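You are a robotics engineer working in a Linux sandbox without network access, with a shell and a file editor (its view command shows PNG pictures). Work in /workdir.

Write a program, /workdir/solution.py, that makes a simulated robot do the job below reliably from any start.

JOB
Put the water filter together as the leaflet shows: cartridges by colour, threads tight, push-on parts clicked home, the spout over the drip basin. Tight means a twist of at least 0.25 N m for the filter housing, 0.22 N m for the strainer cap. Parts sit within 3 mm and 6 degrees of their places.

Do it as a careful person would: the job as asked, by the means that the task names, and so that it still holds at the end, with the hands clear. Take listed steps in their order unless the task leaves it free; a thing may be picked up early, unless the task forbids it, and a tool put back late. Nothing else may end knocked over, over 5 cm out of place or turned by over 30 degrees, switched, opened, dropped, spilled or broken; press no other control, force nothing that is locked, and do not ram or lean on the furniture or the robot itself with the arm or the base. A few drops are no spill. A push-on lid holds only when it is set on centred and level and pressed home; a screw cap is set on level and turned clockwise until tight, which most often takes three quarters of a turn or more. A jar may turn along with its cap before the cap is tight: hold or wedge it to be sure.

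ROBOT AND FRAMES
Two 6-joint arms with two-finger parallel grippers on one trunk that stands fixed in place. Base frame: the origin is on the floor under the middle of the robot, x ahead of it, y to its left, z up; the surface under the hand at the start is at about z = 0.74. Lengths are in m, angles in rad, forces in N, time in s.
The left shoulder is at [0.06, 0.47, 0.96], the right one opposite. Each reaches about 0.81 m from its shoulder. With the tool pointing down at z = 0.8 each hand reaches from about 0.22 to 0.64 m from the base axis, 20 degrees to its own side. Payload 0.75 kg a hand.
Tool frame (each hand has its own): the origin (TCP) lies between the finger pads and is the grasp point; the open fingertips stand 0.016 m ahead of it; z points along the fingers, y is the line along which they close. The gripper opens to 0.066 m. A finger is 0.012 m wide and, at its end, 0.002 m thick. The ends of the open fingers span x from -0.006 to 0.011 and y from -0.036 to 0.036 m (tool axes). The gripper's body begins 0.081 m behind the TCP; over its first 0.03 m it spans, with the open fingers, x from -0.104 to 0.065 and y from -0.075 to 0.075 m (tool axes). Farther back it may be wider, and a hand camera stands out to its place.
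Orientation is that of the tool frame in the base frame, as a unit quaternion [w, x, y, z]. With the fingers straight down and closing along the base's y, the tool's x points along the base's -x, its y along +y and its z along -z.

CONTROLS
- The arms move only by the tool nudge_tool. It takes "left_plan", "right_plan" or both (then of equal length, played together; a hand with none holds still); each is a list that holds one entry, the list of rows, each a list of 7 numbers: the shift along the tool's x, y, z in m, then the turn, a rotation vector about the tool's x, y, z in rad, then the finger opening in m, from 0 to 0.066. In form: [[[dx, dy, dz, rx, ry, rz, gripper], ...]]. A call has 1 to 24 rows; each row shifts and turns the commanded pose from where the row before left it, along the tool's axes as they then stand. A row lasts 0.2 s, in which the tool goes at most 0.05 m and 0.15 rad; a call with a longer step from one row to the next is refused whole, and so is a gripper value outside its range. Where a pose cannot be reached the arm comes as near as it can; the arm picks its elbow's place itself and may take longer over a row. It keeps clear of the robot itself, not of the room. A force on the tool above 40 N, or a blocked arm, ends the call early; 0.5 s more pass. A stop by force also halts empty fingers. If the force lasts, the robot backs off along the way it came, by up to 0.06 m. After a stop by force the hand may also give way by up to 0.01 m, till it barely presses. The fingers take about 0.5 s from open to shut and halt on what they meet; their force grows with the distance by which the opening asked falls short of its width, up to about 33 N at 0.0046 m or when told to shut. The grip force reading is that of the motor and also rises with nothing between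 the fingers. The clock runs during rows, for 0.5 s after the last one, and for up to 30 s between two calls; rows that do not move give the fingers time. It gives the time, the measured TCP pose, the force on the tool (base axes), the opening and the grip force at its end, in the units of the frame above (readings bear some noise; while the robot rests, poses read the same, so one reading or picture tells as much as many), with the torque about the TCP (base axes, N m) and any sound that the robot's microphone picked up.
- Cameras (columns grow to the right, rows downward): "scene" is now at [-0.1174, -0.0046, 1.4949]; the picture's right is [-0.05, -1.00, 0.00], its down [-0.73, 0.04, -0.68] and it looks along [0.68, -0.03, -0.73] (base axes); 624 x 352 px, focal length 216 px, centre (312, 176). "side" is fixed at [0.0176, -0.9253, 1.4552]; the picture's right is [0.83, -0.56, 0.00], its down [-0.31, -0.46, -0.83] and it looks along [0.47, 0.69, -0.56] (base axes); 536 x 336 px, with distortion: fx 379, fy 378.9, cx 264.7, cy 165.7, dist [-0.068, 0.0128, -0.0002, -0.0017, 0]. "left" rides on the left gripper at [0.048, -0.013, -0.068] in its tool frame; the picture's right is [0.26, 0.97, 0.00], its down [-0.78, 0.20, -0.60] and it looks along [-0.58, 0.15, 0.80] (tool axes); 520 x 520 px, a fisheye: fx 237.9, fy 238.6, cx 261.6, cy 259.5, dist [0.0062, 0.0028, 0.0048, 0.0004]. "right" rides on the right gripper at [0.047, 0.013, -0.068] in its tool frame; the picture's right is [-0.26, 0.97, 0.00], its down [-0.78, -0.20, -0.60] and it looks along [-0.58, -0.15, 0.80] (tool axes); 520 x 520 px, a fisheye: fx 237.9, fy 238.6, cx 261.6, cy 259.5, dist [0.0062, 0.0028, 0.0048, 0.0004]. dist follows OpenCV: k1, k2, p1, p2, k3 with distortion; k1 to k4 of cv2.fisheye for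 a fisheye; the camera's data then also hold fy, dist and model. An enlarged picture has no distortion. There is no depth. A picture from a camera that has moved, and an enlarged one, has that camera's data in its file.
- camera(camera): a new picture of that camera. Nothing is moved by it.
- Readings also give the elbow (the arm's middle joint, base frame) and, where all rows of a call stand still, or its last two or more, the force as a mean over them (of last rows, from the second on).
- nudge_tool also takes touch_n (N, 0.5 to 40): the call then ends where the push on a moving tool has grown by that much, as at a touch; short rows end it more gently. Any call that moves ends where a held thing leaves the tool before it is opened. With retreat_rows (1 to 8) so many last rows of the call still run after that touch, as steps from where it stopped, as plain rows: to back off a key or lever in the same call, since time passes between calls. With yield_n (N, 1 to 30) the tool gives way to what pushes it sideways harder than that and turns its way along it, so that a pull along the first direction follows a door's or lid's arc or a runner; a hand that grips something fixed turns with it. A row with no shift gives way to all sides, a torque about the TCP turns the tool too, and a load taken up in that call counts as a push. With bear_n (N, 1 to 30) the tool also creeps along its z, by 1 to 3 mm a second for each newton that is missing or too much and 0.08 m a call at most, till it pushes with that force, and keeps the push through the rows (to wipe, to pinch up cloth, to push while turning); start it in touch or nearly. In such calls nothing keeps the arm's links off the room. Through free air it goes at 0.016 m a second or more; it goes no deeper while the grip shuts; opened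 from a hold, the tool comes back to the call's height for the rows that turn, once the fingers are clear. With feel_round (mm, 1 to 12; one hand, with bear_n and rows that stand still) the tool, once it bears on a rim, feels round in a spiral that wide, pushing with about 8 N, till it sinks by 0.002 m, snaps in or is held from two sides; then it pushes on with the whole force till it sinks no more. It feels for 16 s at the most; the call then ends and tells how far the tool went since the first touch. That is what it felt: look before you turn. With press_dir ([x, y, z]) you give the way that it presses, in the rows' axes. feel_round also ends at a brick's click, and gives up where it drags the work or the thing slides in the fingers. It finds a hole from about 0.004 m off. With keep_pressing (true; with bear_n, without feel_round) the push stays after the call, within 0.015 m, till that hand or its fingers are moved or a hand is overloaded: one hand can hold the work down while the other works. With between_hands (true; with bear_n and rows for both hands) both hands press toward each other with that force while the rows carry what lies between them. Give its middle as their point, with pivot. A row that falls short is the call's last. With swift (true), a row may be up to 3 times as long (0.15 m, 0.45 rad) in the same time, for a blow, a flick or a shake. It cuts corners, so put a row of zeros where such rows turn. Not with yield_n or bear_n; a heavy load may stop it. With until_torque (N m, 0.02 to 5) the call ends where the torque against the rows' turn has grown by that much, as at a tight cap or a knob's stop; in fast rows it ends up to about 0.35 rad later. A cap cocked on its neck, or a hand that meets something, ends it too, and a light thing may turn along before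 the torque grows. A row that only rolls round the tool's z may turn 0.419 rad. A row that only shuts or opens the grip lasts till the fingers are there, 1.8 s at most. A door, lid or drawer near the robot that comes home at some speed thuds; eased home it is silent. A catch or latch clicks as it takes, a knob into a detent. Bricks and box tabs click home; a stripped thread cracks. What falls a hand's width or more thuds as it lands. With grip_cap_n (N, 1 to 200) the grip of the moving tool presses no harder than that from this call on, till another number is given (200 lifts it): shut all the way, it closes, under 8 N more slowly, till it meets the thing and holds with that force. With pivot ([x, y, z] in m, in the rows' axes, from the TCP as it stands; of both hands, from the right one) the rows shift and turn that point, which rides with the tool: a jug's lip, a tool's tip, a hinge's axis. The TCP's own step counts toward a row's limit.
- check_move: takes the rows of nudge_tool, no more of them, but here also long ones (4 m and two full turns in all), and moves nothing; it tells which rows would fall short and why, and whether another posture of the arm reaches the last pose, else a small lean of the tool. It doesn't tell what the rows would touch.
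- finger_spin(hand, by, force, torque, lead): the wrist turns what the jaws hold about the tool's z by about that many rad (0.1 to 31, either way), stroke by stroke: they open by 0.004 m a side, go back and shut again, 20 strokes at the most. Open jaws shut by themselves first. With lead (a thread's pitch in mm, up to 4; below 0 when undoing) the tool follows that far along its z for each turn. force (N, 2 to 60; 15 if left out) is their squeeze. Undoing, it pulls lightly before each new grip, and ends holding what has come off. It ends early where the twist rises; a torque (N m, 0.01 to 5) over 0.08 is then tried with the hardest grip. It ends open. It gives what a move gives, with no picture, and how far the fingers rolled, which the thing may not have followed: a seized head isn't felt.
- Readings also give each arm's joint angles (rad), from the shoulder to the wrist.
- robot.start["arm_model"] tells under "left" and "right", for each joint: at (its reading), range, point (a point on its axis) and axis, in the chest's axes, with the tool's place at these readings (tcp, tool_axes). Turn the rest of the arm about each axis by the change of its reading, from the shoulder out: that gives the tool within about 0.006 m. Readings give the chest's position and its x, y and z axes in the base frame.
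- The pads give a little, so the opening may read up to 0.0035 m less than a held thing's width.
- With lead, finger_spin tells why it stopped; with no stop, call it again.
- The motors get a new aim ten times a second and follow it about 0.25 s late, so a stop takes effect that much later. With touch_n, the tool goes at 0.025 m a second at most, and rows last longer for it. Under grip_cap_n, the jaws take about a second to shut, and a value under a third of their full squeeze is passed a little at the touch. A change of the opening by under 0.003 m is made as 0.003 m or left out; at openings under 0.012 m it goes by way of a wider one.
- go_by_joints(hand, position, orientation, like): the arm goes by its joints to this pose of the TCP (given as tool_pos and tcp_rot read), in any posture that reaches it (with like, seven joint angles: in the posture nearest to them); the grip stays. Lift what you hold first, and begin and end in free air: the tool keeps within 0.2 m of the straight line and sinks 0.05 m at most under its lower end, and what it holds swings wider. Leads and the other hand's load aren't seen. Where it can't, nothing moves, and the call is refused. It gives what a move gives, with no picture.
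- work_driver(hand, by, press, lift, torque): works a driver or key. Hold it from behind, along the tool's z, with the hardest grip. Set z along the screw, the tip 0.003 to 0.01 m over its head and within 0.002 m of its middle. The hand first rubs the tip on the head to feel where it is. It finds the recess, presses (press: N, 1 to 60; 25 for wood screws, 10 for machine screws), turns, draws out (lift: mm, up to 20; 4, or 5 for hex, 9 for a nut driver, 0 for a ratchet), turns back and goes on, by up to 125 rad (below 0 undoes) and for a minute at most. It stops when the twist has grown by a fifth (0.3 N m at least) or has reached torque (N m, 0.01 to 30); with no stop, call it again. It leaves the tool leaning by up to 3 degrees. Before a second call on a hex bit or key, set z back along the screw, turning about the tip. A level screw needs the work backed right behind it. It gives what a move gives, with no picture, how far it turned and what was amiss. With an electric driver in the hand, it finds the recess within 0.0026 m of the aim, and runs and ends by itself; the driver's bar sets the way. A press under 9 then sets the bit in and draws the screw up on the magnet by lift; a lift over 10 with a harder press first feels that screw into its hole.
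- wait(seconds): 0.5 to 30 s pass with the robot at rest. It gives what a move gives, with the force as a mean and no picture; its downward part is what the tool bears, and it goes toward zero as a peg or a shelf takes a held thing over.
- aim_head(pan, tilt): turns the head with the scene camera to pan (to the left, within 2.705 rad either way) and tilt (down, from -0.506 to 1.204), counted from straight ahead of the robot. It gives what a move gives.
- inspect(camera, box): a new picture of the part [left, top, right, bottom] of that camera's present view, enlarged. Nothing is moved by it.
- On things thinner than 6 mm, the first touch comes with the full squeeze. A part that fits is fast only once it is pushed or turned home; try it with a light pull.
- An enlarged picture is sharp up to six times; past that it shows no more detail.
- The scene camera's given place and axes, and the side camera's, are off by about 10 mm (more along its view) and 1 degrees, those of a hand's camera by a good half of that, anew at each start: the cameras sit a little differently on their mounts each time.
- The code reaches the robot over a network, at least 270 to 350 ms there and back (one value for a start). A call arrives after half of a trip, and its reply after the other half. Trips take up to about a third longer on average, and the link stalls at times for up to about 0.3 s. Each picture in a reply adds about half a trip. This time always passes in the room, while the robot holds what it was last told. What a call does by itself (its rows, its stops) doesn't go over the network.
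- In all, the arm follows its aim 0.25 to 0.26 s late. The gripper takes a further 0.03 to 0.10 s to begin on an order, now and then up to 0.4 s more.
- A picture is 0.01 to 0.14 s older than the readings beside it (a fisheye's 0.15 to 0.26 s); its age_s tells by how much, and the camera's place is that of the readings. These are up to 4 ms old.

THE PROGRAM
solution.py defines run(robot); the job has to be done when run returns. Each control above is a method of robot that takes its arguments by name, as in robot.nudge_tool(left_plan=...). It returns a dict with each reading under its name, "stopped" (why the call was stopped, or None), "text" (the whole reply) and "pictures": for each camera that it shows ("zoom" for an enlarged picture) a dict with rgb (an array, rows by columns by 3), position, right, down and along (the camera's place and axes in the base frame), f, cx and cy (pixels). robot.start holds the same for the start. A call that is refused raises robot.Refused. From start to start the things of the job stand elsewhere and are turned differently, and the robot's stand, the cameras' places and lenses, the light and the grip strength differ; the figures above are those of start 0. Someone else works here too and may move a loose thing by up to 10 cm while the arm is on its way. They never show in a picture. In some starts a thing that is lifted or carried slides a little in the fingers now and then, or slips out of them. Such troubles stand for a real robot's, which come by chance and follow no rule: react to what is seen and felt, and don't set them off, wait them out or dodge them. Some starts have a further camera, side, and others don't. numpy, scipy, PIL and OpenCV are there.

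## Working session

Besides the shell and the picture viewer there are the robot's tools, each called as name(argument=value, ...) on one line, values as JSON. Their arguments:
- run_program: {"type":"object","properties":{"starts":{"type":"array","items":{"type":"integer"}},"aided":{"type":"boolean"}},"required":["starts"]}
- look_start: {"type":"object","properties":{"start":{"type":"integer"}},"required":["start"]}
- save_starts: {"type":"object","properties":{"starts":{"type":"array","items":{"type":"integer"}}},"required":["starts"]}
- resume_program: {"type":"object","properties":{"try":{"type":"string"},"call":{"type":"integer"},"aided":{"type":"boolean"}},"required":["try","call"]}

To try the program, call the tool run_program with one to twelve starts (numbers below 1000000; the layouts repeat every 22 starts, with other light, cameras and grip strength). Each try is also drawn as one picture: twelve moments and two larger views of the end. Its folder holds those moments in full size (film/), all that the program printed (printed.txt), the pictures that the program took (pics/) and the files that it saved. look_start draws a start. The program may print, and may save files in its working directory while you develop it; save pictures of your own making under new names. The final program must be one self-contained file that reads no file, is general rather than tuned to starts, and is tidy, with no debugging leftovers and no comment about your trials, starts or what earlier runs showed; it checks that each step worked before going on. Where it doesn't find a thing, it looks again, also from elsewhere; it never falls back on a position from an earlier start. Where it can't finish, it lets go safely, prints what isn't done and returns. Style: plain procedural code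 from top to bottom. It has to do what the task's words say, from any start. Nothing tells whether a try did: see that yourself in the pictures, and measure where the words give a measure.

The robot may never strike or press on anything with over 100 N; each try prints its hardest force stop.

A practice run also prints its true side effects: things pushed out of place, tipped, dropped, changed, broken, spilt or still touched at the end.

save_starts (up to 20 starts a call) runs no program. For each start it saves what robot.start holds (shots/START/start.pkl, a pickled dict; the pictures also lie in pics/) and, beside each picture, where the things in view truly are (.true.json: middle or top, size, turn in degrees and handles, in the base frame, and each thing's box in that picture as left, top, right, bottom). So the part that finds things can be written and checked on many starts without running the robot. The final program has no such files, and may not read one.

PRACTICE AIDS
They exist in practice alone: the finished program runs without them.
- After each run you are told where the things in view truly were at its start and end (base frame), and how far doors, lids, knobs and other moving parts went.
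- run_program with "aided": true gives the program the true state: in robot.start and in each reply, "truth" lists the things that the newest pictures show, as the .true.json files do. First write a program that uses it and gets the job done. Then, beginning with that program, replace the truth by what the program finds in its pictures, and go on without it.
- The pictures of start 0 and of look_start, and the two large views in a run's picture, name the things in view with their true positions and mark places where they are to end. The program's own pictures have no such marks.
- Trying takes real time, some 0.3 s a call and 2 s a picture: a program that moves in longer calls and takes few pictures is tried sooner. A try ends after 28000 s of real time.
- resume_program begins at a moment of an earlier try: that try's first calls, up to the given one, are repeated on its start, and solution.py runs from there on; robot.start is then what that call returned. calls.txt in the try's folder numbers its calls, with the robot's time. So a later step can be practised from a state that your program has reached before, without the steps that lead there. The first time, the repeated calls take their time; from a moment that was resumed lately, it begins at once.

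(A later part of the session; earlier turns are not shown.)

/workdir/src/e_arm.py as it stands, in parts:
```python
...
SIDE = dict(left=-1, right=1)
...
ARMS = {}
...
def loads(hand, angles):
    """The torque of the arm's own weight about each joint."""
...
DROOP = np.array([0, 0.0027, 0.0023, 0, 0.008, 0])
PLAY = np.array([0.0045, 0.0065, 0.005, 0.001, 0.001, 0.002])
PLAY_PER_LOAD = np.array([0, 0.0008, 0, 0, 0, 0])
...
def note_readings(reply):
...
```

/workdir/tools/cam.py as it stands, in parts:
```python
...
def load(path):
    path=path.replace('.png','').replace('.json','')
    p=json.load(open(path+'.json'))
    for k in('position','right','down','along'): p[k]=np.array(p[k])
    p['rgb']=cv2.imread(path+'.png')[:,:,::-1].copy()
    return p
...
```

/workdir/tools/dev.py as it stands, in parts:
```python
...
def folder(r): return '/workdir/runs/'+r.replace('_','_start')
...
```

```bash
cd /workdir; cat exp/devlog.py exp/trace.py tools/seq2.py tools/lg.sh tools/ed.py; cat tools/build.py
```

```text
# ---- development only: logging
import pickle, time, os, traceback
np.set_printoptions(precision=4, suppress=True, linewidth=220)
CALLS, DEV = [], {}
LOG = open('log.txt', 'w', buffering=1)
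FITLOG = open('fitlog.txt', 'w', buffering=1)
FITFILE = open('fits.pkl', 'wb')
def say(*a): print(*a, file=LOG)
class Logged:
    def __init__(self, robot):
        self.robot, self.start, self.Refused, self.n, self.clock = robot, robot.start, robot.Refused, 0, 0
        self.truth = robot.start.get('truth')
    def __getattr__(self, name):
        f = getattr(self.robot, name)
        def call(**kw):
            try: r = f(**kw)
            except self.Refused as e:
                say('   [%d]' % self.n, name, 'REFUSED', str(e)[:200]); raise
            self.n += 1
            if r.get('truth') is not None: self.truth = r['truth']
            if 'clock' in r: self.clock = r['clock']
            for c, p in (r.get('pictures') or {}).items(): p['tag'] = '%03d_%s' % (self.n, c)
            CALLS.append(dict(n=self.n, name=name, kw=kw, reply={k: v for k, v in r.items() if k != 'pictures'}, aim={h: ARMS[h].get('aim') for h in ARMS}, way={h: ARMS[h]['way'].copy() for h in ARMS}))
            stop = str(r.get('stopped') or '')
            if (stop and 'torque grew' not in stop) or r.get('heard') or 'out of reach' in r.get('text', ''):
                say('   [%d]' % self.n, name, 'stopped=%s' % stop[:90] if stop else '', 'heard=%s' % r.get('heard') if r.get('heard') else '', 'OUT OF REACH' if 'out of reach' in r.get('text', '') else '')
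            return r
        return call
def dump(name='calls.pkl', what=None):
    pickle.dump(CALLS if what is None else what, open(name, 'wb'))
_make_view = make_view
def make_view(picture): return dict(_make_view(picture), tag=picture.get('tag'))
_fit = fit
def fit(views, solids, others, centre, freedom, reach=12, rounds=3):
    r = _fit(views, solids, others, centre, freedom, reach, rounds)
    DEV['lastfit'] = r
    if 'tool' in views[0] and DEV.get('fits'):
        k = DEV['k'] = DEV.get('k', -1) + 1
        import sys
        pickle.dump(dict(n=DEV['robot'].n, views=[{a: b for a, b in v.items() if a not in ('image', 'fits', 'usable')} for v in views], solids=solids, others=others, centre=centre, freedom=freedom, reach=reach, result=r), FITFILE); FITFILE.flush()
        print('fit %d call %d %s/%s: %d solids share %.2f n %.0f' % (k, DEV['robot'].n, sys._getframe(2).f_code.co_name, sys._getframe(1).f_code.co_name, len(solids), r[1], r[2]), 'move', mm(apply(r[0], centre) - centre), np.round(turn_vector(r[0][:3, :3]) / DEG, 1), file=FITLOG)
    return r
def mm(v): return np.round(np.asarray(v) * 1e3, 1)
def checkpoint(robot):
    lens = ROOM['scene_lens']; ROOM['scene_lens'] = {k: v for k, v in lens.items() if k not in ('fits', 'image')}
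    dump('ck_%d.pkl' % robot.n, (ARMS, ROOM, robot.n, HEARD)); ROOM['scene_lens'] = lens; dump()
def restore(robot, path):
    arms, room, robot.n, heard = pickle.load(open(path, 'rb')); ARMS.update(arms); ROOM.update(room); HEARD.update(heard)
NAMES={'seal ring':'ring','sediment cartridge':'sediment','carbon cartridge':'carbon','membrane cartridge':'membrane','gauze strainer':'gauze','drip basin':'basin','drip grid':'grid','filter housing':'housing','strainer cap':'cap','inlet elbow':'elbow','tap knob':'knob','swan-neck spout':'spout'}
# ---- development only: tracing of the steps
LOWERLOG = open('lowerlog.txt', 'w', buffering=1)
def tru(kind, T):
    robot = DEV['robot']
    if not robot.truth or T is None: return ''
    c = [t for t in robot.truth if NAMES.get(t['name']) == kind]
    if not c: return 'true?'
    t = min(c, key=lambda t: np.linalg.norm(np.array(t['centre']) - T[:3, 3]))
    return 'true %d %d %d t%d y%d' % (*np.round(np.array(t['centre']) * 1e3), t['tilt'], t['yaw'])
def fm(v, k=1e3, f='%.1f'): return '(' + ' '.join(f % x for x in np.ravel(v) * k) + ')'
def at_(T): return 'None' if T is None else fm(T[:3, 3], f='%.0f') + ('' if T[2, 2] > 0.995 else 't%d' % (np.arccos(T[2, 2]) / DEG))
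def traced(name, before=None):
    def deco(after):
        f = globals()[name]
        def g(*a, **kw):
            b = before(*a, **kw) if before else None
            t0 = time.process_time(); r = f(*a, **kw); DEV['dt'] = time.process_time() - t0; DEV['b'] = b
            try: line = after(r, *a, **kw)
            except Exception: line = traceback.format_exc()
            if line is not None: say('[%d %ds] %s %s' % (DEV['robot'].n, DEV['robot'].clock, name, line))
            return r
        globals()[name] = g
    return deco
def ori(hand, T): return '%d/%d' % (np.arccos(-T[2, 2]) / DEG, wrap(heading(T[:3, 2]) - heading(T[:3, 3] - shoulder(hand))) / DEG)
@traced('find_base')
def _(r, robot): return '%s %s %.1f' % (r, at_(ROOM.get('base')), heading(ROOM['base'][:3, 0]) / DEG if r else 0)
@traced('learn_arm')
def _(r, robot, h):
    arm = ARMS[h]; DEV['fits'] = h == 'right'
    return '%s %s n%d rms %s off %s stand %s' % (h, r, len(arm['sightings']), fm(learn_faults(h).std(0), 1) if r else '', fm(arm['faults'][:6], 1 / DEG), fm(arm['faults'][12:15]))
@traced('survey', lambda robot: [p['T'] for p in ROOM['parts']])
def _(r, robot): return '%.0fs ' % DEV['dt'] + ' '.join('%s%s' % (p['kind'], at_(p['T'])) for p, T in zip(ROOM['parts'], DEV['b']) if p['T'] is None or (T is not None and p['T'] is not T) or (T is None and DEV.get('fits')))
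@traced('find_again')
def _(r, robot, part): return '%s %s' % (part['kind'], at_(part['T']))
@traced('plan_grip')
def _(r, part): return part['kind'] + ' ' + at_(part['T']) + (' NONE' if r is None else ' %s w%d %s via %s c%.1f' % (r[0], r[2] * 1e3, ori(r[0], r[1]), None if r[3] is None else at_(r[3]), r[4])) + (' %.0fs' % DEV['dt'] if DEV['dt'] > 5 else '')
@traced('plan_rescue')
def _(r, part, coming): return None if r is None else '%s %s %s to %s %.0fs' % (part['kind'], at_(part['T']), r[0], at_(r[3]), DEV['dt'])
@traced('locate', lambda robot, hand, part: part['T'])
def _(r, robot, hand, part): return None if r and np.linalg.norm((part['T'] - DEV['b'])[:3, 3]) < 0.008 else '%s %s -> %s' % (r, at_(DEV['b']), at_(part['T']))
@traced('take')
def _(r, robot, hand, part, at, width): return '%s gap %.1f %s' % (r, ARMS[hand]['gap'] * 1e3, tru(part['kind'], at)) if not r or abs(ARMS[hand]['gap'] - width + 0.002) > 0.003 else None
@traced('still_held', lambda hand: ARMS[hand]['holds'])
def _(r, hand): return 'LOST' if DEV['b'] is not None and not r else None
@traced('slide')
def _(r, robot, hand, *goals, **kw): return None if r else 'HELD BACK %s' % fm((tool(hand) - goals[-1])[:3, 3])
@traced('see_grip', lambda hand, views: ARMS[hand]['grip'])
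def _(r, hand, views):
    d = difference(ARMS[hand]['grip'], DEV['b'])
    if not r or np.linalg.norm(d[:3]) > 0.0025 or np.linalg.norm(d[3:]) > 3 * DEG: return '%s%s%s' % ('' if r else 'UNSEEN', fm(d[:3]), fm(d[3:], 1 / DEG))
@traced('see_base', lambda hand, views: ROOM['base'])
def _(r, hand, views):
    if r is None: return 'NONE'
    d = difference(r, DEV['b'])
    if np.linalg.norm(d[:3]) > 0.005 or abs(d[5]) > 1.5 * DEG: return '%s %s' % (fm(d[:3]), fm(d[3:], 1 / DEG))
@traced('line_up', lambda robot, *a: robot.n)
def _(r, robot, hand, seat, seen, height):
    DEV['lined'] = '%s c%d' % (ori(hand, tool(hand)), robot.n - DEV['b'])
    return 'NONE' if r is None else None
_still_to_go = still_to_go
def still_to_go(hand, T):
    r = _still_to_go(hand, T); DEV.setdefault('togo', []).append(r); return r
@traced('lower', lambda robot, hand, T: (DEV.update(togo=[]), ARMS[hand]['holds'])[1])
def _(r, robot, hand, T):
    print(robot.n, DEV['b']['kind'], hand, DEV['lined'], '%.1f' % (r * 1e3), *[fm(g) for g in DEV['togo']], file=LOWERLOG)
    part, g = DEV['b'], np.array(DEV['togo']); rim = g[np.argmin(abs(g[:, 2] - part['sink'] - 0.0005))]
    return '%s %.1f of %.0f from %s rim %s end %s %s' % (DEV['lined'], r * 1e3, part['sink'] * 1e3, fm(g[0]), fm(rim[:2]), fm(g[-1, :2]), tru(part['kind'], T))
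@traced('seated')
def _(r, robot, hand, part, *a): return '%s %s %s' % (r, None if part['T'] is None else fm((part['T'] - seat_of(part))[:3, 3]) + ' tilt %.1f turn %.1f' % (np.arccos(min(part['T'][2, 2], 1)) / DEG, turn_left(part) / DEG), tru(part['kind'], seat_of(part)))
@traced('widest_swing')
def _(r, part, angle): return 'NONE' if r is None else '%s w%d n%d %s..%s' % (r[0], r[1] * 1e3, len(r[2]) - 1, ori(r[0], ROOM['base'] @ r[2][0]), ori(r[0], ROOM['base'] @ r[2][-1]))
@traced('pressing_pose')
def _(r, part): return 'NONE' if r is None else r[0] + ' ' + ori(r[0], ROOM['base'] @ r[1])
@traced('push')
def _(r, robot, hand, point, force):
    c = CALLS[-2]['reply']; return '%d F %s moved %s' % (force, fm(c[hand + '_ft_force'], 1, '%.0f'), fm(np.array(c[hand + '_tool_pos']) - CALLS[-3]['reply'].get(hand + '_tool_pos', 0)))
@traced('stroke')
def _(r, robot, hand, axis, steps, twist_wanted):
    c = [c for c in CALLS[-3:] if 'until_torque' in c['kw']][-1]['reply']
    DEV.setdefault('strokes', []).append('%d%s:%d' % (r[0] / DEG, '!' * r[1], 100 * c[hand + '_torque'][2]))
@traced('screwed_down')
def _(r, robot, hand, part): return '%.1f after %s base %s %.1f %s' % (r * 1e3, ' '.join(DEV.pop('strokes', [])), fm((ROOM['base'] - ROOM['home'])[:2, 3]), heading((inv(ROOM['home']) @ ROOM['base'])[:3, 0]) / DEG, tru(part['kind'], seat_of(part)))
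@traced('screw_tight')
def _(r, robot, part): return None if r else 'FAILED ' + ' '.join(DEV.pop('strokes', []))
@traced('press_home')
def _(r, robot, part, clicks): return '%s %s' % (r, tru(part['kind'], seat_of(part)))
@traced('put_down', lambda robot, hand, place=None: ARMS[hand]['holds'])
def _(r, robot, hand, place=None): return at_(DEV['b']['T'])
@traced('mount_part')
def _(r, robot, part): checkpoint(robot); return '%s %s =====' % (part['kind'], r)
@traced('get_ready')
def _(r, robot): checkpoint(robot); return '%s =====' % r
_run = run
def run(robot):
    robot = DEV['robot'] = Logged(robot)
    try: _run(robot)
    except Exception: say(traceback.format_exc()); print('CRASH', traceback.format_exc()[-600:])
    finally: say('end [%d] %ds cpu %d' % (robot.n, robot.clock, time.process_time())); dump()
exec(open('/workdir/tools/dev.py').read())
C=pickle.load(open(folder(sys.argv[1])+'/calls.pkl','rb'))
for h in SIDE: ARMS[h]={}
prev=None
for i,c in enumerate(C):
    if int(sys.argv[2])<=c['n']<=int(sys.argv[3]) and c['name']=='nudge_tool':
        h='left' if 'left_plan' in c['kw'] else 'right'; r=c['reply']; rows=np.array(c['kw'][h+'_plan'][0]); note_readings(r); a=ARMS[h]; aim=C[i+1]['aim'][h]
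        f=lambda v,k=1e3,d=1:' '.join(('%%5.%df'%d)%x for x in np.ravel(v)*k)
        if prev is not None: print(c['n'],'r%d'%len(rows),'t%.1f'%(r['clock']-prev[3]),'cmd',f((chain(h,aim)[0]-chain(h,prev[0])[0])[:3,3]),'got',f((a['read']-prev[2])[:3,3]),'|daim',f(aim-prev[0]),'|dq',f(a['angles']-prev[1]),'|F',f(a['wrench'][:3],1,0))
        prev=aim,a['angles'],a['read'],r['clock']
#!/bin/bash
# lg.sh run_start [from-pattern] : compact log
sed -n '/get_ready/,$p' /workdir/runs/${1/_/_start}/log.txt | sed 's/nudge_tool stopped=stopped in //; s/; the commanded.*//; s/\([0-9]\) \([0-9]*\)s\]/\1]/' | awk '/plan_grip/{h=$0; next} {if(h)print h; h=""; print}' | cut -c1-${2:-140}
import glob
def _find(a):
    hits=[p for p in sorted(glob.glob('/workdir/src/*.py')) if a in open(p).read()]
    assert len(hits)==1,(hits,a); return hits[0]
def sub(a,b,p=None):
    p=p or _find(a); s=open(p).read(); assert s.count(a)==1,(s.count(a),p,a); open(p,'w').write(s.replace(a,b))
def between(a,b,new,p=None):
    p=p or _find(a); s=open(p).read(); i=s.index(a); j=s.index(b,i+1) if b else len(s); open(p,'w').write(s[:i]+new+s[j:])
def redef(name,new):
    """replaces the def called name"""
    import re
    p=_find('def %s('%name); s=open(p).read(); i=s.index('def %s('%name); m=re.search(r'\n\n\n(?=\S)',s[i:]); j=i+m.start() if m else len(s.rstrip())
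    open(p,'w').write(s[:i]+new.strip('\n')+s[j:])
import glob,sys
s=''.join(open(f).read().rstrip()+'\n\n\n' for f in sorted(glob.glob('/workdir/src/*.py'))+sys.argv[1:]).rstrip()+'\n'
compile(s,'solution','exec'); open('/workdir/solution.py','w').write(s); print(len(s.splitlines()),'lines')
```

```bash
cd /workdir; python3 - <<'E'
import pickle
s=pickle.load(open('shots/0/start.pkl','rb'))
for k,v in s['arm_model'].items():
    if k=='right':
        print(v)
E
python3 tools/seq2.py 022_69 122 143
```

```text
{'at': [1.0561, 0.28554, 0.0, 1.18211, 0.0007, 1.69663, 1.04982], 'range': [[-3.05433, 3.05433], [-1.81514, 1.22173], [0.0, 0.0], [0.03491, 3.10669], [-3.05433, 3.05433], [-1.8326, 2.19911], [-3.05433, 3.05433]], 'point': [[0.06, -0.47, -0.0481], [0.06, -0.47, 0.0], [0.06, -0.47, 0.0], [0.1297, -0.3467, 0.2711], [0.2276, -0.1735, 0.2917], [0.2766, -0.0869, 0.3019], [0.2754, -0.089, 0.1972]], 'axis': [[0.0, 0.0, 1.0], [-0.8705, 0.4922, 0.0], [0.0, 0.0, 0.0], [-0.8705, 0.4922, 0.0], [0.4896, 0.8659, 0.1029], [-0.8705, 0.4921, 0.0006], [-0.0118, -0.0196, -0.9997]], 'slides': [False, False, False, False, False, False, False], 'tcp': [0.2743, -0.0909, 0.1022], 'tool_axes': [[-0.9999, -0.0056, 0.0111], [-0.0058, 0.9998, -0.0195], [-0.011, -0.0196, -0.9997]]}
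123 r6 t2.1 cmd   4.0   3.6  -0.7 got   7.7   3.5   3.8 |daim   9.1  19.0 -37.8  -2.8  35.3   8.9 |dq  14.1  17.7 -49.0  -8.4  36.4  13.5 |F    13    -9    -3
126 r2 t2.4 cmd  -1.5  -0.5  -2.0 got  -2.7   0.0  -3.3 |daim  -2.3  -1.8  10.4   0.9  -8.5  -2.8 |dq  -3.2  -3.5  17.8   2.4 -11.8  -2.4 |F    14    -9    -3
127 r2 t1.2 cmd  -1.5  -0.5  -2.0 got  -1.5  -1.2  -2.0 |daim  -2.3  -1.7  10.1   1.0  -8.4  -2.8 |dq  -3.2   0.5   5.9   0.8  -6.4  -1.7 |F    13    -9    -3
128 r2 t1.2 cmd  -1.5  -0.5  -2.0 got  -1.2  -1.1  -1.5 |daim  -2.3  -1.6   9.9   1.0  -8.3  -2.8 |dq  -2.4  -1.2   8.0  -0.8  -9.2  -2.1 |F    12    -9    -3
129 r2 t1.3 cmd  -0.8   0.2  -2.0 got  -2.1   0.9  -2.5 |daim  -0.6  -0.9   8.6   0.3  -7.7  -0.8 |dq  -1.4  -4.3  16.8   2.2 -10.0  -2.5 |F    11    -6    -4
130 r2 t1.2 cmd  -0.0  -0.0  -2.0 got   0.7  -0.3   0.7 |daim   0.0   2.6   2.0   0.0  -4.5  -0.1 |dq   0.6  -1.1   0.4  -1.2  -3.7   1.1 |F     4    -2    -2
131 r2 t1.2 cmd  -0.1  -0.1  -2.0 got   0.0  -0.4   0.3 |daim  -0.2   2.6   1.9   0.1  -4.5  -0.3 |dq  -1.4  -0.5   0.1   3.4  -1.0  -3.0 |F     1     0    -1
132 r3 t1.4 cmd   0.8  -1.5  12.6 got  -1.6   0.3   2.4 |daim  -1.8 -17.4  -7.5   2.4  13.9  -0.4 |dq  -1.9  -3.4  -3.5   2.7  15.6  -3.0 |F     2    -0    -4
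133 r7 t2.2 cmd   5.1   2.2   0.7 got   8.1  -0.4   5.9 |daim   8.8  19.9 -42.6  -4.5  31.8   9.1 |dq   7.9  17.5 -53.6  -3.0  29.7   7.7 |F    13    -9    -3
136 r2 t2.5 cmd  -1.5  -0.5  -2.0 got  -1.5   0.0  -2.0 |daim  -2.3  -1.9  10.5   0.9  -8.6  -2.8 |dq  -1.6  -3.0  12.7   0.9  -9.8  -4.0 |F    12    -9    -2
137 r2 t1.2 cmd  -1.5  -0.5  -2.0 got  -1.8   0.0  -2.8 |daim  -2.3  -1.7  10.3   1.0  -8.5  -2.8 |dq  -1.9  -2.8  15.2   0.8 -12.4  -2.4 |F    13    -9    -3
138 r2 t1.2 cmd  -1.1  -0.6  -2.0 got  -0.2  -1.5   0.4 |daim  -2.0  -0.1   7.1   0.8  -7.0  -2.4 |dq  -2.7  -0.3  -0.0   2.2  -3.4  -3.7 |F    11    -8    -3
139 r2 t1.2 cmd  -0.9   0.3  -2.0 got  -1.9   1.6  -4.4 |daim  -0.4  -1.6  10.0   0.2  -8.4  -0.6 |dq   0.7  -1.8  18.1  -1.4 -12.5   1.1 |F    11    -7    -3
140 r2 t1.3 cmd  -0.2  -0.3  -2.0 got   0.0  -0.1   0.2 |daim  -0.7   2.6   2.0   0.3  -4.5  -0.8 |dq  -0.1  -0.0  -0.6   0.0   0.6  -0.2 |F    10    -6    -3
141 r2 t1.2 cmd  -0.2  -0.2  -2.0 got   0.3  -0.5   0.3 |daim  -0.5   2.6   1.9   0.3  -4.5  -0.7 |dq  -0.8  -1.0   1.6   1.6  -4.4  -1.5 |F     4    -2    -2
142 r2 t1.2 cmd  -0.1  -0.1  -2.0 got   0.9  -0.5   0.6 |daim  -0.3   2.6   1.9   0.2  -4.5  -0.4 |dq   0.4   0.2  -1.7  -0.8  -3.0  -1.1 |F     7    -4    -2
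143 r3 t1.4 cmd   3.3  -0.8  14.9 got  -0.3  -0.4   4.5 |daim   1.9 -18.4 -12.1   0.7  12.6  -2.4 |dq  -0.4  -3.5  -9.7  -1.6  17.1   2.3 |F     1     0    -4
```

```bash
cd /workdir; cat tools/dev.py | head -30; cat > tools/lagfit.py <<'E'
exec(open('/workdir/tools/dev.py').read())
for run in sys.argv[1:]:
    C=pickle.load(open(folder(run)+'/calls.pkl','rb'))
    for h in SIDE: ARMS[h]={}
    rows={h:[] for h in SIDE}; prev={}
    for i,c in enumerate(C[:-1]):
        if c['name']!='nudge_tool': continue
        h='left' if 'left_plan' in c['kw'] else 'right'; r=c['reply']; note_readings(r); a=ARMS[h]; aim=C[i+1]['aim'][h]
        q=a['angles'].copy()
        if h in prev and not r['stopped']:
            rows[h].append((q-aim, c['way'][h], q-prev[h], loads(h,q), len(c['kw'][h+'_plan'][0]), q))
        prev[h]=q
    for h in SIDE:
        if len(rows[h])<10: continue
        e,w,dq,L,n,q=[np.array(x) for x in zip(*rows[h])]
        out=''
        for j in (0,1,2,4):
            res=e[:,j]-(DROOP*L-w*(PLAY+PLAY_PER_LOAD*abs(L)))[:,j]
            for s in (1,-1):
                m=(w[:,j]==s)&(dq[:,j]*s>0.006)&(n>3)
                out+=' j%d%s n%d %.1f±%.1f'%(j,'+' if s>0 else '-',m.sum(),np.median(res[m])*1e3,res[m].std()*1e3)
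        print(run,h[0],out)
E
python3 tools/lagfit.py 022_69 022_70 022_73 022_77 021_72 2>&1 | grep -v Warn
```

```text
import glob,pickle,sys,os,json
_src=''.join(open(f).read()+'\n' for f in sorted(glob.glob('/workdir/src/*.py')))
exec(compile(_src,'built','exec'),globals())
np.set_printoptions(precision=4,suppress=True,linewidth=200)
def load_pic(path):
    path=path.replace('.png','').replace('.json','')
    p=json.load(open(path+'.json'))
    for k in('position','right','down','along'): p[k]=np.array(p[k])
    p['rgb']=cv2.imread(path+'.png')[:,:,::-1].copy()
    return p
def overlay(view,solids,others=(),scale=2,gain=1.3,crop=False,img=None,col=(0,255,0)):
    im=cv2.resize(np.uint8(np.clip(view['image']*gain,0,255)),None,fx=scale,fy=scale,interpolation=cv2.INTER_CUBIC) if img is None else img
    e=visible_edges(view,solids,list(others))
    for p,s in zip(e['pixels'],e['step']):
        q=(p+0.5)*scale-0.5
        cv2.circle(im,(int(round(q[0]*16)),int(round(q[1]*16))),12,col if not np.isnan(s[0]) else (255,0,255),-1,cv2.LINE_AA,4)
    if crop and len(e['pixels']):
        lo=np.maximum((e['pixels'].min(0)-15)*scale,0).astype(int); hi=((e['pixels'].max(0)+15)*scale).astype(int)
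        im=im[lo[1]:hi[1],lo[0]:hi[0]]
    return im
def sheet(ims,out,cols=3,size=None):
    if size: ims=[cv2.resize(i,None,fx=size/max(i.shape[:2]),fy=size/max(i.shape[:2]),interpolation=cv2.INTER_AREA) for i in ims]
    h=max(i.shape[0] for i in ims); w=max(i.shape[1] for i in ims); rows=(len(ims)+cols-1)//cols
    W=np.zeros((h*rows,w*cols,3),np.uint8)
    for k,i in enumerate(ims): W[(k//cols)*h:(k//cols)*h+i.shape[0],(k%cols)*w:(k%cols)*w+i.shape[1]]=i
    cv2.imwrite(out,W[:,:,::-1])
def folder(r): return '/workdir/runs/'+r.replace('_','_start')
_FC={}
def load_fits(r):
    if r not in _FC:
022_69 l  j0+ n14 0.1±358.4 j0- n10 -3.2±667.8 j1+ n18 1.7±394.6 j1- n15 2.7±4.7 j2+ n15 0.9±9.2 j2- n18 0.3±336.6 j4+ n13 1.7±4.9 j4- n20 -3.2±169.3
022_69 r  j0+ n18 0.7±386.9 j0- n14 -1.8±351.3 j1+ n19 -0.7±385.4 j1- n22 -2.2±331.0 j2+ n21 3.5±214.5 j2- n17 -0.9±294.7 j4+ n20 0.2±162.5 j4- n22 -2.1±144.7
022_70 l  j0+ n19 -1.4±580.1 j0- n16 -0.8±551.0 j1+ n26 -1.3±311.6 j1- n25 1.1±462.4 j2+ n21 -0.8±341.5 j2- n31 4.0±252.7 j4+ n27 -0.3±232.0 j4- n33 1.8±109.5
022_70 r  j0+ n7 -0.3±515.0 j0- n4 1.8±3.7 j1+ n7 1.1±396.0 j1- n8 2.2±2.4 j2+ n8 -0.2±3.1 j2- n6 0.1±420.6 j4+ n7 0.8±3.3 j4- n9 1.8±35.9
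022_73 l  j0+ n9 0.5±129.8 j0- n6 -1.7±716.3 j1+ n9 1.8±407.6 j1- n22 6.7±11.7 j2+ n19 -0.1±18.7 j2- n9 0.7±371.6 j4+ n12 0.9±7.1 j4- n18 2.7±234.7
022_73 r  j0+ n19 1.8±318.8 j0- n21 0.8±329.8 j1+ n29 -0.1±246.4 j1- n20 -0.9±209.6 j2+ n24 0.8±114.4 j2- n24 2.3±223.0 j4+ n20 -1.5±105.7 j4- n30 2.5±30.2
022_77 l  j0+ n17 0.2±495.3 j0- n15 -3.6±498.9 j1+ n27 -2.2±279.6 j1- n28 1.1±403.4 j2+ n21 1.6±321.0 j2- n31 3.3±224.7 j4+ n29 1.2±203.7 j4- n33 -1.0±108.8
022_77 r  j0+ n7 -1.2±494.4 j0- n5 1.5±1.1 j1+ n8 1.0±385.9 j1- n9 1.2±2.3 j2+ n9 0.1±4.7 j2- n6 3.8±447.0 j4+ n6 1.3±1.9 j4- n9 -1.3±26.0
021_72 l  j0+ n11 0.1±336.9 j0- n9 -3.4±644.4 j1+ n10 -1.3±420.7 j1- n12 0.3±332.8 j2+ n12 -0.8±248.7 j2- n10 4.6±345.1 j4+ n8 0.8±178.4 j4- n13 0.2±220.2
021_72 r  j0+ n11 0.9±401.8 j0- n8 -1.1±554.1 j1+ n12 4.5±298.0 j1- n13 0.0±275.2 j2+ n12 0.3±137.9 j2- n10 -2.1±309.4 j4+ n11 2.8±159.3 j4- n12 3.9±43.8
```

```bash
cd /workdir; tools/lg.sh 022_70 130 | grep -v lower | tail -30; echo; tools/lg.sh 022_73 130 | grep -v lower | head -50
```

```text
   [468] row 7 (left hand): the held thing left the tool
[470] slide HELD BACK (1.5 0.5 -0.7)
[470] still_held LOST
[470] take False gap 0.0 
[478] survey 3s ring(561 115 776)
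[478] find_again ring (561 115 776)
[478] plan_grip ring (561 115 776) left w58 14/-5 via None c2.2
[488] push 4 F (-3 2 9) moved (0.0 -0.1 -0.1)
[491] slide HELD BACK (-10.8 4.3 -39.7)
[491] take True gap 45.8 
   [492] row 5 (left hand): the held thing left the tool
[494] still_held LOST
[502] survey 4s ring(549 119 776)
[502] find_again ring (549 119 776)
[502] plan_grip ring (549 119 776) left w58 14/5 via None c2.2
[512] push 4 F (-10 6 10) moved (0.0 -0.1 -0.1)
   [514] row 5 (left hand): the held thing left the tool
[516] slide HELD BACK (2.6 0.0 -11.1)
[516] still_held LOST
[516] take False gap 0.0 true 547 119 776 t180 y162
[525] survey 4s ring(549 119 776)
[525] find_again ring (549 119 776)
[525] plan_grip ring (549 119 776) left w58 14/14 via None c2.2
[535] push 4 F (2 -2 10) moved (0.0 0.0 0.0)
   [537] row 7 (left hand): the held thing left the tool
[539] slide HELD BACK (1.4 0.4 -0.6)
[539] still_held LOST
[539] take False gap 0.0 
[539] mount_part ring False =====
end [542] 903s cpu 113

[51] get_ready True =====
[51] plan_grip ring (383 -300 759) right w58 7/-57 via (270 60 742) c9.2
[61] take True gap 28.0 true 385 -296 799 t0 y-88
[67] put_down (274 59 742)
[67] plan_grip ring (274 59 742) left w58 14/-37 via None c2.3
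[81] push 4 F (-1 4 14) moved (-0.1 -0.1 0.0)
[83] take True gap 28.4 true 275 60 780 t1 y-6
[88] see_grip UNSEEN(0.0 0.0 0.0)(0.0 0.0 0.0)
[91] see_grip UNSEEN(0.0 0.0 0.0)(0.0 0.0 0.0)
[321] see_grip (-1.4 -0.1 2.4)(-1.3 16.8 1.4)
   [341] row 4 (left hand): the held thing left the tool
[343] slide HELD BACK (0.4 -1.5 1.2)
[343] still_held LOST
[351] survey 3s ring(565 108 777)
[351] find_again ring (565 108 777)
[351] plan_grip ring (565 108 777) left w58 14/14 via None c2.1
[361] push 4 F (4 -2 12) moved (0.0 -0.1 0.0)
   [363] row 4 (left hand): the held thing left the tool
[365] slide HELD BACK (0.6 -0.8 -20.4)
[365] take True gap 12.4 true 559 114 776 t0 y81
[368] slide HELD BACK (-12.4 2.0 -19.1)
[370] see_grip UNSEEN(0.0 0.0 0.0)(0.0 0.0 0.0)
[370] see_base (-5.0 3.8 -0.1) (0.1 -0.0 1.4)
[372] slide HELD BACK (-8.2 -0.6 -18.9)
[374] see_grip UNSEEN(0.0 0.0 0.0)(0.0 0.0 0.0)
[376] slide HELD BACK (-7.2 -1.2 -18.8)
[378] see_grip UNSEEN(0.0 0.0 0.0)(0.0 0.0 0.0)
[380] slide HELD BACK (-8.4 -0.8 -18.6)
[382] see_grip UNSEEN(0.0 0.0 0.0)(0.0 0.0 0.0)
[384] slide HELD BACK (-2.8 0.3 -15.5)
[388] see_grip UNSEEN(0.0 0.0 0.0)(0.0 0.0 0.0)
[391] see_grip UNSEEN(0.0 0.0 0.0)(0.0 0.0 0.0)
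[394] see_grip UNSEEN(0.0 0.0 0.0)(0.0 0.0 0.0)
[397] see_grip UNSEEN(0.0 0.0 0.0)(0.0 0.0 0.0)
[433] see_grip (3.0 0.2 7.5)(0.5 -3.6 -0.1)
[436] see_grip (1.0 -0.5 6.7)(-0.6 1.0 -0.3)
[436] see_base (0.7 0.6 5.2) (1.5 0.1 -0.1)
[438] slide HELD BACK (-7.6 2.8 -28.0)
[440] see_base (-2.4 4.7 2.1) (0.6 0.1 0.7)
   [441] row 9 (left hand): the force on the tool passed its limit at 40 N (the readings  
[442] slide HELD BACK (-7.4 -1.7 -28.1)
[450] seated True (0.1 -0.9 0.5) tilt 0.0 turn -138.9 true 540 126 776 t0 y85
[450] mount_part ring True =====
[450] plan_grip ring (379 -457 758) right w58 36/147 via None c7.1
[461] take True gap 28.0 true 387 -448 797 t0 y-88
   [463] row 7 (right hand): the force on the tool passed its limit at 40 N (the reading  
[467] put_down (375 -453 742)
[467] plan_grip ring (375 -453 742) right w58 0/90 via (300 -120 742) c12.0
[477] push 4 F (-3 1 16) moved (0.2 0.2 0.0)
[479] take True gap 18.0 true 390 -448 755 t12 y-102
```

```bash
cd /workdir; tools/lg.sh 022_69 130 | grep -v lower | head -24; echo; tools/lg.sh 022_77 130 | grep -v lower | head -24;  echo; tools/lg.sh 022_70 130 | grep -v lower | head -14; python3 tools/seq2.py 022_73 455 464
```

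```text
[51] get_ready True =====
[51] plan_grip ring (441 -420 758) right w58 0/-86 via (270 -90 742) c8.8
[59] take True gap 27.4 true 449 -423 800 t1 y-75
[65] put_down (270 -90 742)
[65] plan_grip ring (270 -90 742) left w58 14/-20 via None c2.2
[78] push 4 F (-4 11 8) moved (0.0 0.2 0.0)
   [80] row 3 (left hand): the held thing left the tool
[82] slide HELD BACK (0.5 -0.8 -26.6)
[82] still_held LOST
[82] take False gap 0.0 true 279 -93 742 t0 y11
[91] survey 3s ring(267 -88 752)
[91] find_again ring (267 -88 752)
[91] plan_grip ring (267 -88 752) left w58 14/-39 via None c1.3
[95] locate True (267 -88 752) -> (273 -88 743)
[102] push 4 F (-3 7 7) moved (0.4 0.1 -0.1)
[104] take True gap 27.7 true 281 -94 779 t0 y10
[108] see_grip UNSEEN(0.0 0.0 0.0)(0.0 0.0 0.0)
[198] see_grip UNSEEN(0.0 0.0 0.0)(0.0 0.0 0.0)
[215] see_grip (1.5 -0.0 1.9)(-0.2 17.3 0.2)
[244] seated True (-0.1 -0.1 0.1) tilt 0.0 turn -150.5 true 559 115 776 t0 y62
[244] mount_part ring True =====
[244] plan_grip ring (428 -345 760) right w58 37/154 via None c6.4
[257] take True gap 27.7 true 427 -346 797 t0 y-76
[262] see_grip UNSEEN(0.0 0.0 0.0)(0.0 0.0 0.0)

[51] get_ready True =====
[51] plan_grip ring (383 -325 759) right w58 0/63 via (270 -90 742) c8.8
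[59] take True gap 27.8 true 378 -330 799 t0 y-88
[65] put_down (270 -90 742)
[65] plan_grip ring (270 -90 742) left w58 14/-20 via None c2.2
[76] push 4 F (-1 6 6) moved (0.4 -0.5 -0.6)
[78] take True gap 27.8 true 271 -96 781 t1 y-56
[82] see_grip UNSEEN(0.0 0.0 0.0)(0.0 0.0 0.0)
[87] see_grip (-3.7 0.3 0.6)(-0.0 -0.4 0.0)
   [355] row 4 (left hand): the held thing left the tool
[357] slide HELD BACK (0.7 -1.9 3.2)
[357] still_held LOST
[365] survey 4s ring(561 122 776)
[365] find_again ring (561 122 776)
[365] plan_grip ring (561 122 776) left w58 15/4 via None c2.3
[375] push 4 F (-5 4 7) moved (0.0 0.1 0.0)
   [377] row 7 (left hand): the held thing left the tool
[379] slide HELD BACK (-0.8 0.5 -2.3)
[379] still_held LOST
[379] take False gap 0.0 true 560 114 776 t0 y1
[388] survey 4s ring(562 121 776)
[388] find_again ring (562 121 776)
[388] plan_grip ring (562 121 776) left w58 14/-6 via None c2.3
[398] push 4 F (-6 4 8) moved (-0.1 0.2 -0.1)

[51] get_ready True =====
[51] plan_grip ring (438 -322 758) right w58 0/-124 via (270 -60 742) c8.8
[59] take True gap 27.2 true 437 -320 798 t0 y-80
[66] put_down (269 -61 742)
[66] plan_grip ring (269 -61 742) left w58 14/-21 via None c2.2
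[79] push 4 F (2 -2 11) moved (0.2 0.1 0.0)
[81] take True gap 27.5 true 271 -62 780 t1 y6
   [82] row 8 (left hand): the held thing left the tool
[84] still_held LOST
[93] survey 4s ring(297 -58 742) housing(341 1 769)t88 housing(261 114 767)t89
[93] find_again ring (297 -58 742)
[93] plan_grip ring (297 -58 742) left w58 14/66 via None c2.4
[104] push 4 F (-4 7 10) moved (-0.1 0.2 0.0)
   [106] row 6 (left hand): the held thing left the tool
458 r6 t2.2 cmd -22.5  10.5 -37.1 got -18.9   8.4 -29.7 |daim  17.0  44.1  92.3  16.8 -108.5 -15.4 |dq  13.8  24.0  89.7  13.1 -108.6 -16.4 |F     1    -1     3
459 r2 t1.3 cmd  -0.3   1.5   0.9 got  -0.8   1.1  -0.1 |daim   0.0   0.0   0.0   7.7   4.9  -0.6 |dq   0.2   0.8   1.9   5.0   1.4  -0.1 |F     1    -1     1
460 r2 t4.1 cmd   0.0   0.0   0.0 got  -1.2   1.4  -0.5 |daim   0.0   0.0   0.0   0.0   0.0   0.0 |dq   1.1   0.1   4.6   4.9  -1.9  -8.5 |F     1    -0     2
461 r7 t2.3 cmd   1.0  -0.4  46.1 got  -1.1   0.4  38.3 |daim   0.4 -114.4  10.9  -5.4  81.2  18.4 |dq  -1.0 -88.9   8.0  -0.2  82.9  18.2 |F     4    -1    -4
462 r7 t2.3 cmd   1.0   0.5 -55.2 got   0.5   0.3 -42.1 |daim  -0.4 136.9 -18.1   8.1 -101.8 -32.3 |dq  -1.1 102.5 -12.2   7.2 -82.5 -26.4 |F    -6     0    11
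463 r7 t2.3 cmd   0.0   0.0 -16.5 got   0.5   0.0  -0.2 |daim   0.0  40.6  -7.9   2.0 -31.4  -9.2 |dq  -1.8   9.8 -12.2   2.6  15.5  -2.3 |F     4    -0     3
```

```bash
cd /workdir; cat src/h_survey.py | sed -n 95,239p
```

```text
# ---------------------------------------------------------------- finding the parts

PLAIN, CONVINCING = 0.75, 0.45
SEARCH_ORDER = [*FIXTURES, "ring", "spout", "sediment", "membrane", "housing", "carbon", "basin", "grid", "knob", "cap", "elbow", "gauze"]


def mosaic(tiles):
    """One view made of enlarged pictures from one camera."""
    centre = np.max([tile["c"] for tile in tiles], 0)
    size = np.max([centre - tile["c"] + tile["usable"].shape[::-1] for tile in tiles], 0).astype(int)
    whole = dict(tiles[0], c=centre, image=np.zeros((size[1], size[0], 3), np.float32), usable=np.zeros(size[::-1], np.uint8))
    for tile in map(balanced, tiles):
        shift = np.column_stack([np.eye(2), centre - tile["c"]])
        inside = cv2.warpAffine(tile["usable"], shift, size, flags=cv2.INTER_NEAREST) > 0
        whole["image"][inside], whole["usable"][inside] = cv2.warpAffine(tile["image"], shift, size)[inside], 1
    return whole


def view_table(robot):
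    """The whole table, enlarged, as the head's camera sees it with both arms out of the way."""
    for hand in ARMS:
        park(robot, hand)
    lens = ROOM["scene_lens"]
    size = np.array(lens["usable"].shape[::-1]) * lens["f"][0] / 950
    corners = project(lens, [(0.22, 0, TABLE_TOP), (0.56, -0.06, TABLE_TOP), (0.88, 0, TABLE_TOP + 0.1)])
    middle = np.array([corners[1, 0], corners[::2, 1].mean()])
    middles = [middle + 0.98 * size * [column, row] for column in (-1, 0, 1) for row in (-0.5, 0.5)]
    return classify(mosaic([scene_view(robot.inspect(camera="scene", box=[*(m - size / 2), *(m + size / 2)])["pictures"]["zoom"])
                            for m in middles]))


def worth_a_look(part, places, within):
    """Which places lie within a distance of where a part last was, and have not twice turned out to be empty."""
    last = pose() if part["last"] is None else part["last"]
    distances = [np.linalg.norm(places[..., :2] - T[:2, 3], axis=-1) for T in (last, *part["missed"])]
    return (distances[0] < within) & (sum(distance < 0.015 for distance in distances[1:]) < 2)


def places_to_search(view, part, others, within):
    """The free places on the table, the base's plate or a stand at which a view shows something that may be the part."""
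    step = dict(ring=0.0025, leaflet=0.01).get(part["kind"], 0.004)
    places = grid_of(np.arange(0.22, 0.88, step), np.arange(-0.74, 0.64, step))
    places = places[worth_a_look(part, places, within)]
    stands = [shape_of(stand)[0] for stand in map(stand_of, STAND) if stand is not None and part["kind"] not in FIXTURES]
    for slab in moved(ROOM["base"], BASE[:1]) + stands:
        top = slab["T"][2, 3] + slab["half"][2]
        places[distance_to([slab], places + (top - 0.001) * UP) < 0, 2] = top - TABLE_TOP
    points = places + (TABLE_TOP + 0.012) * UP
    shown = in_view(view, points) if len(points) else []
    if part["kind"] == "ring" or not any(shown):
        return places[shown]
    busy = cv2.dilate(np.uint8(view["fits"][..., CLASSES.index("table")] < 0.3), np.ones((9, 9), np.uint8))
    shown &= sample(busy, project(view, points)[:, None], cv2.INTER_NEAREST)[:, 0] > 0
    return places[shown][distance_to(others, points[shown]) > 0.005]


def likely_poses(part, within):
    """Where to look for a part first: where it last was, on its stand and, if it was lost near its seat, on that."""
    kind, last, stand = part["kind"], part["last"], stand_of(part["kind"])
    likely = [] if stand is None else [stand["T"] @ T for T in ON_STAND[kind]]
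    if last is not None:
        likely.append(last)
        if "seat" in part and np.linalg.norm((seat_of(part) - last)[:2, 3]) < 0.06:
            likely += [pose(seat_of(part)[:3, 3] + share * part["sink"] * UP, levelled(last)[:3, :3]) for share in (0, 0.5, 1)]
    taken = [other["T"][:3, 3] for other in ROOM["parts"] if other["kind"] == kind and other["T"] is not None and other is not part]
    return [T for T in likely if worth_a_look(part, T[:3, 3], within) and not any(np.linalg.norm(T[:3, 3] - p) < 0.03 for p in taken)]


def find_part(view, part, others, within=2.0):
    """Looks for a part in a view: where it is likely to be, then all round. Returns how convincing that is, and the pose."""
    kind, last, tilt = part["kind"], part["last"], 0.01 if part["level"] else 0.1
    solids = SHAPES[kind]
    if kind == "board":
        rings = ON_STAND["ring"] if last is None else [inv(last) @ whereabouts(ring) for ring in ROOM["parts"] if rests_on(part, ring)]
        solids = solids + [solid for T in rings for solid in moved(T, SHAPES["ring"])]
    found = [(0.0, None)] + [verify(view, solids, T, others, tilt) for T in likely_poses(part, within)]
    near = np.arange(-0.024, 0.025, 0.003)
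    if last is not None and not part["missed"] and max(score for score, _ in found) < PLAIN:
        found.append(spot(view, solids, [shifted(last, -last[:3, 3] * [1, 1, 0])], grid_of(last[0, 3] + near, last[1, 3] + near), others, tilt))
    for lying in (True, False) if kind in ("housing", "elbow") else (False, True):
        if max(score for score, _ in found) < (CONVINCING if kind == "spout" else PLAIN):
            found.append(spot(view, solids, ways_to_rest(kind, lying), places_to_search(view, part, others, within), others, tilt))
    return max(found, key=lambda option: option[0])


def find_parts(view, parts, hidden=()):
    """Looks for these parts, the plainest first, and once more for those that the others may have been hiding."""
    for needed in (PLAIN, CONVINCING):
        for part in sorted(parts, key=lambda part: SEARCH_ORDER.index(part["kind"])):
            if part["T"] is None:
                score, T = find_part(view, part, TABLE + surroundings() + list(hidden))
                if score > (CONVINCING if part["kind"] in (*FIXTURES, "spout") else needed):
                    part.update(T=T, last=T)


def shift_base(T):
    """Notes that the base, with all that is on it, has slid to about T."""
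    level = pose([*T[:2, 3], PLATE_TOP], rot_z(heading(T[:3, 0])))
    for part in ROOM["parts"]:
        if part["on"]:
            part["T"] = level @ inv(ROOM["base"]) @ part["T"]
    ROOM["base"] = level


def seek_base(view, others, within):
    """Looks for the base, with what is on it, round where it was. Returns its pose, None if the view doesn't show it."""
    load = [solid for part in ROOM["parts"] if part["on"] for solid in moved(inv(ROOM["base"]), shape_of(part))]
    ticks = np.arange(-within, within, 0.005)
    ways = [pose(PLATE_TOP * UP, rot_z(yaw * DEG) @ ROOM["base"][:3, :3]) for yaw in range(-15, 16, 3)]
    score, T = spot(view, BASE + load, ways, grid_of(*ROOM["base"][:2, 3, None] + ticks), others)
    return T if score > CONVINCING else None


def survey(robot):
    """Looks over the table for all loose things. One that is hidden now is taken to be where it was."""
    view = view_table(robot)
    base = seek_base(view, TABLE, 0.13)
    if base is not None and np.linalg.norm((base - ROOM["base"])[:3, 3]) > 0.004:
        shift_base(base)
    loose = [part for part in ROOM["parts"] if not part["on"]]
    before = [part["T"] for part in loose]
    for part, T in zip(loose, before):
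        if T is not None and verify(view, SHAPES[part["kind"]], T, TABLE + surroundings(part))[0] < CONVINCING:
            part.update(T=None, last=T, level=part["kind"] in FIXTURES)
    find_parts(view, loose)
    for part, T in zip(loose, before):
        if part["T"] is None and T is not None:
            part.update(T=T, level=True)


def find_again(robot, part):
    """Looks for a part that is not where it was: with the head's camera, then with the hands' from over the table."""
    survey(robot)
    spots = [(x, y) for x in (0.42, 0.62) for y in (-0.45, -0.15, 0.15, 0.42)] + [(0.76, y) for y in (-0.4, -0.1, 0.15, 0.4)]
    last = ROOM["base"] if part["last"] is None else part["last"]
    for x, y in sorted(spots, key=lambda at: np.linalg.norm(last[:2, 3] - at)):
        if part["T"] is not None:
            break
        hand = "left" if y > 0 else "right"
        azimuth = heading([x, y, 0] - shoulder(hand))
        ARMS[hand]["opening"] = WIDE_OPEN
        travel(robot, hand, within_reach(hand, pose([x, y, 1.02] - 0.13 * rot_z(azimuth)[:, 0], leaning(azimuth, 0))))
        view = classify(balanced(look(robot, hand)))
        find_parts(view, [part], moved(view["tool"], fingers(WIDE_OPEN)))
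    return part["T"] is not None
```

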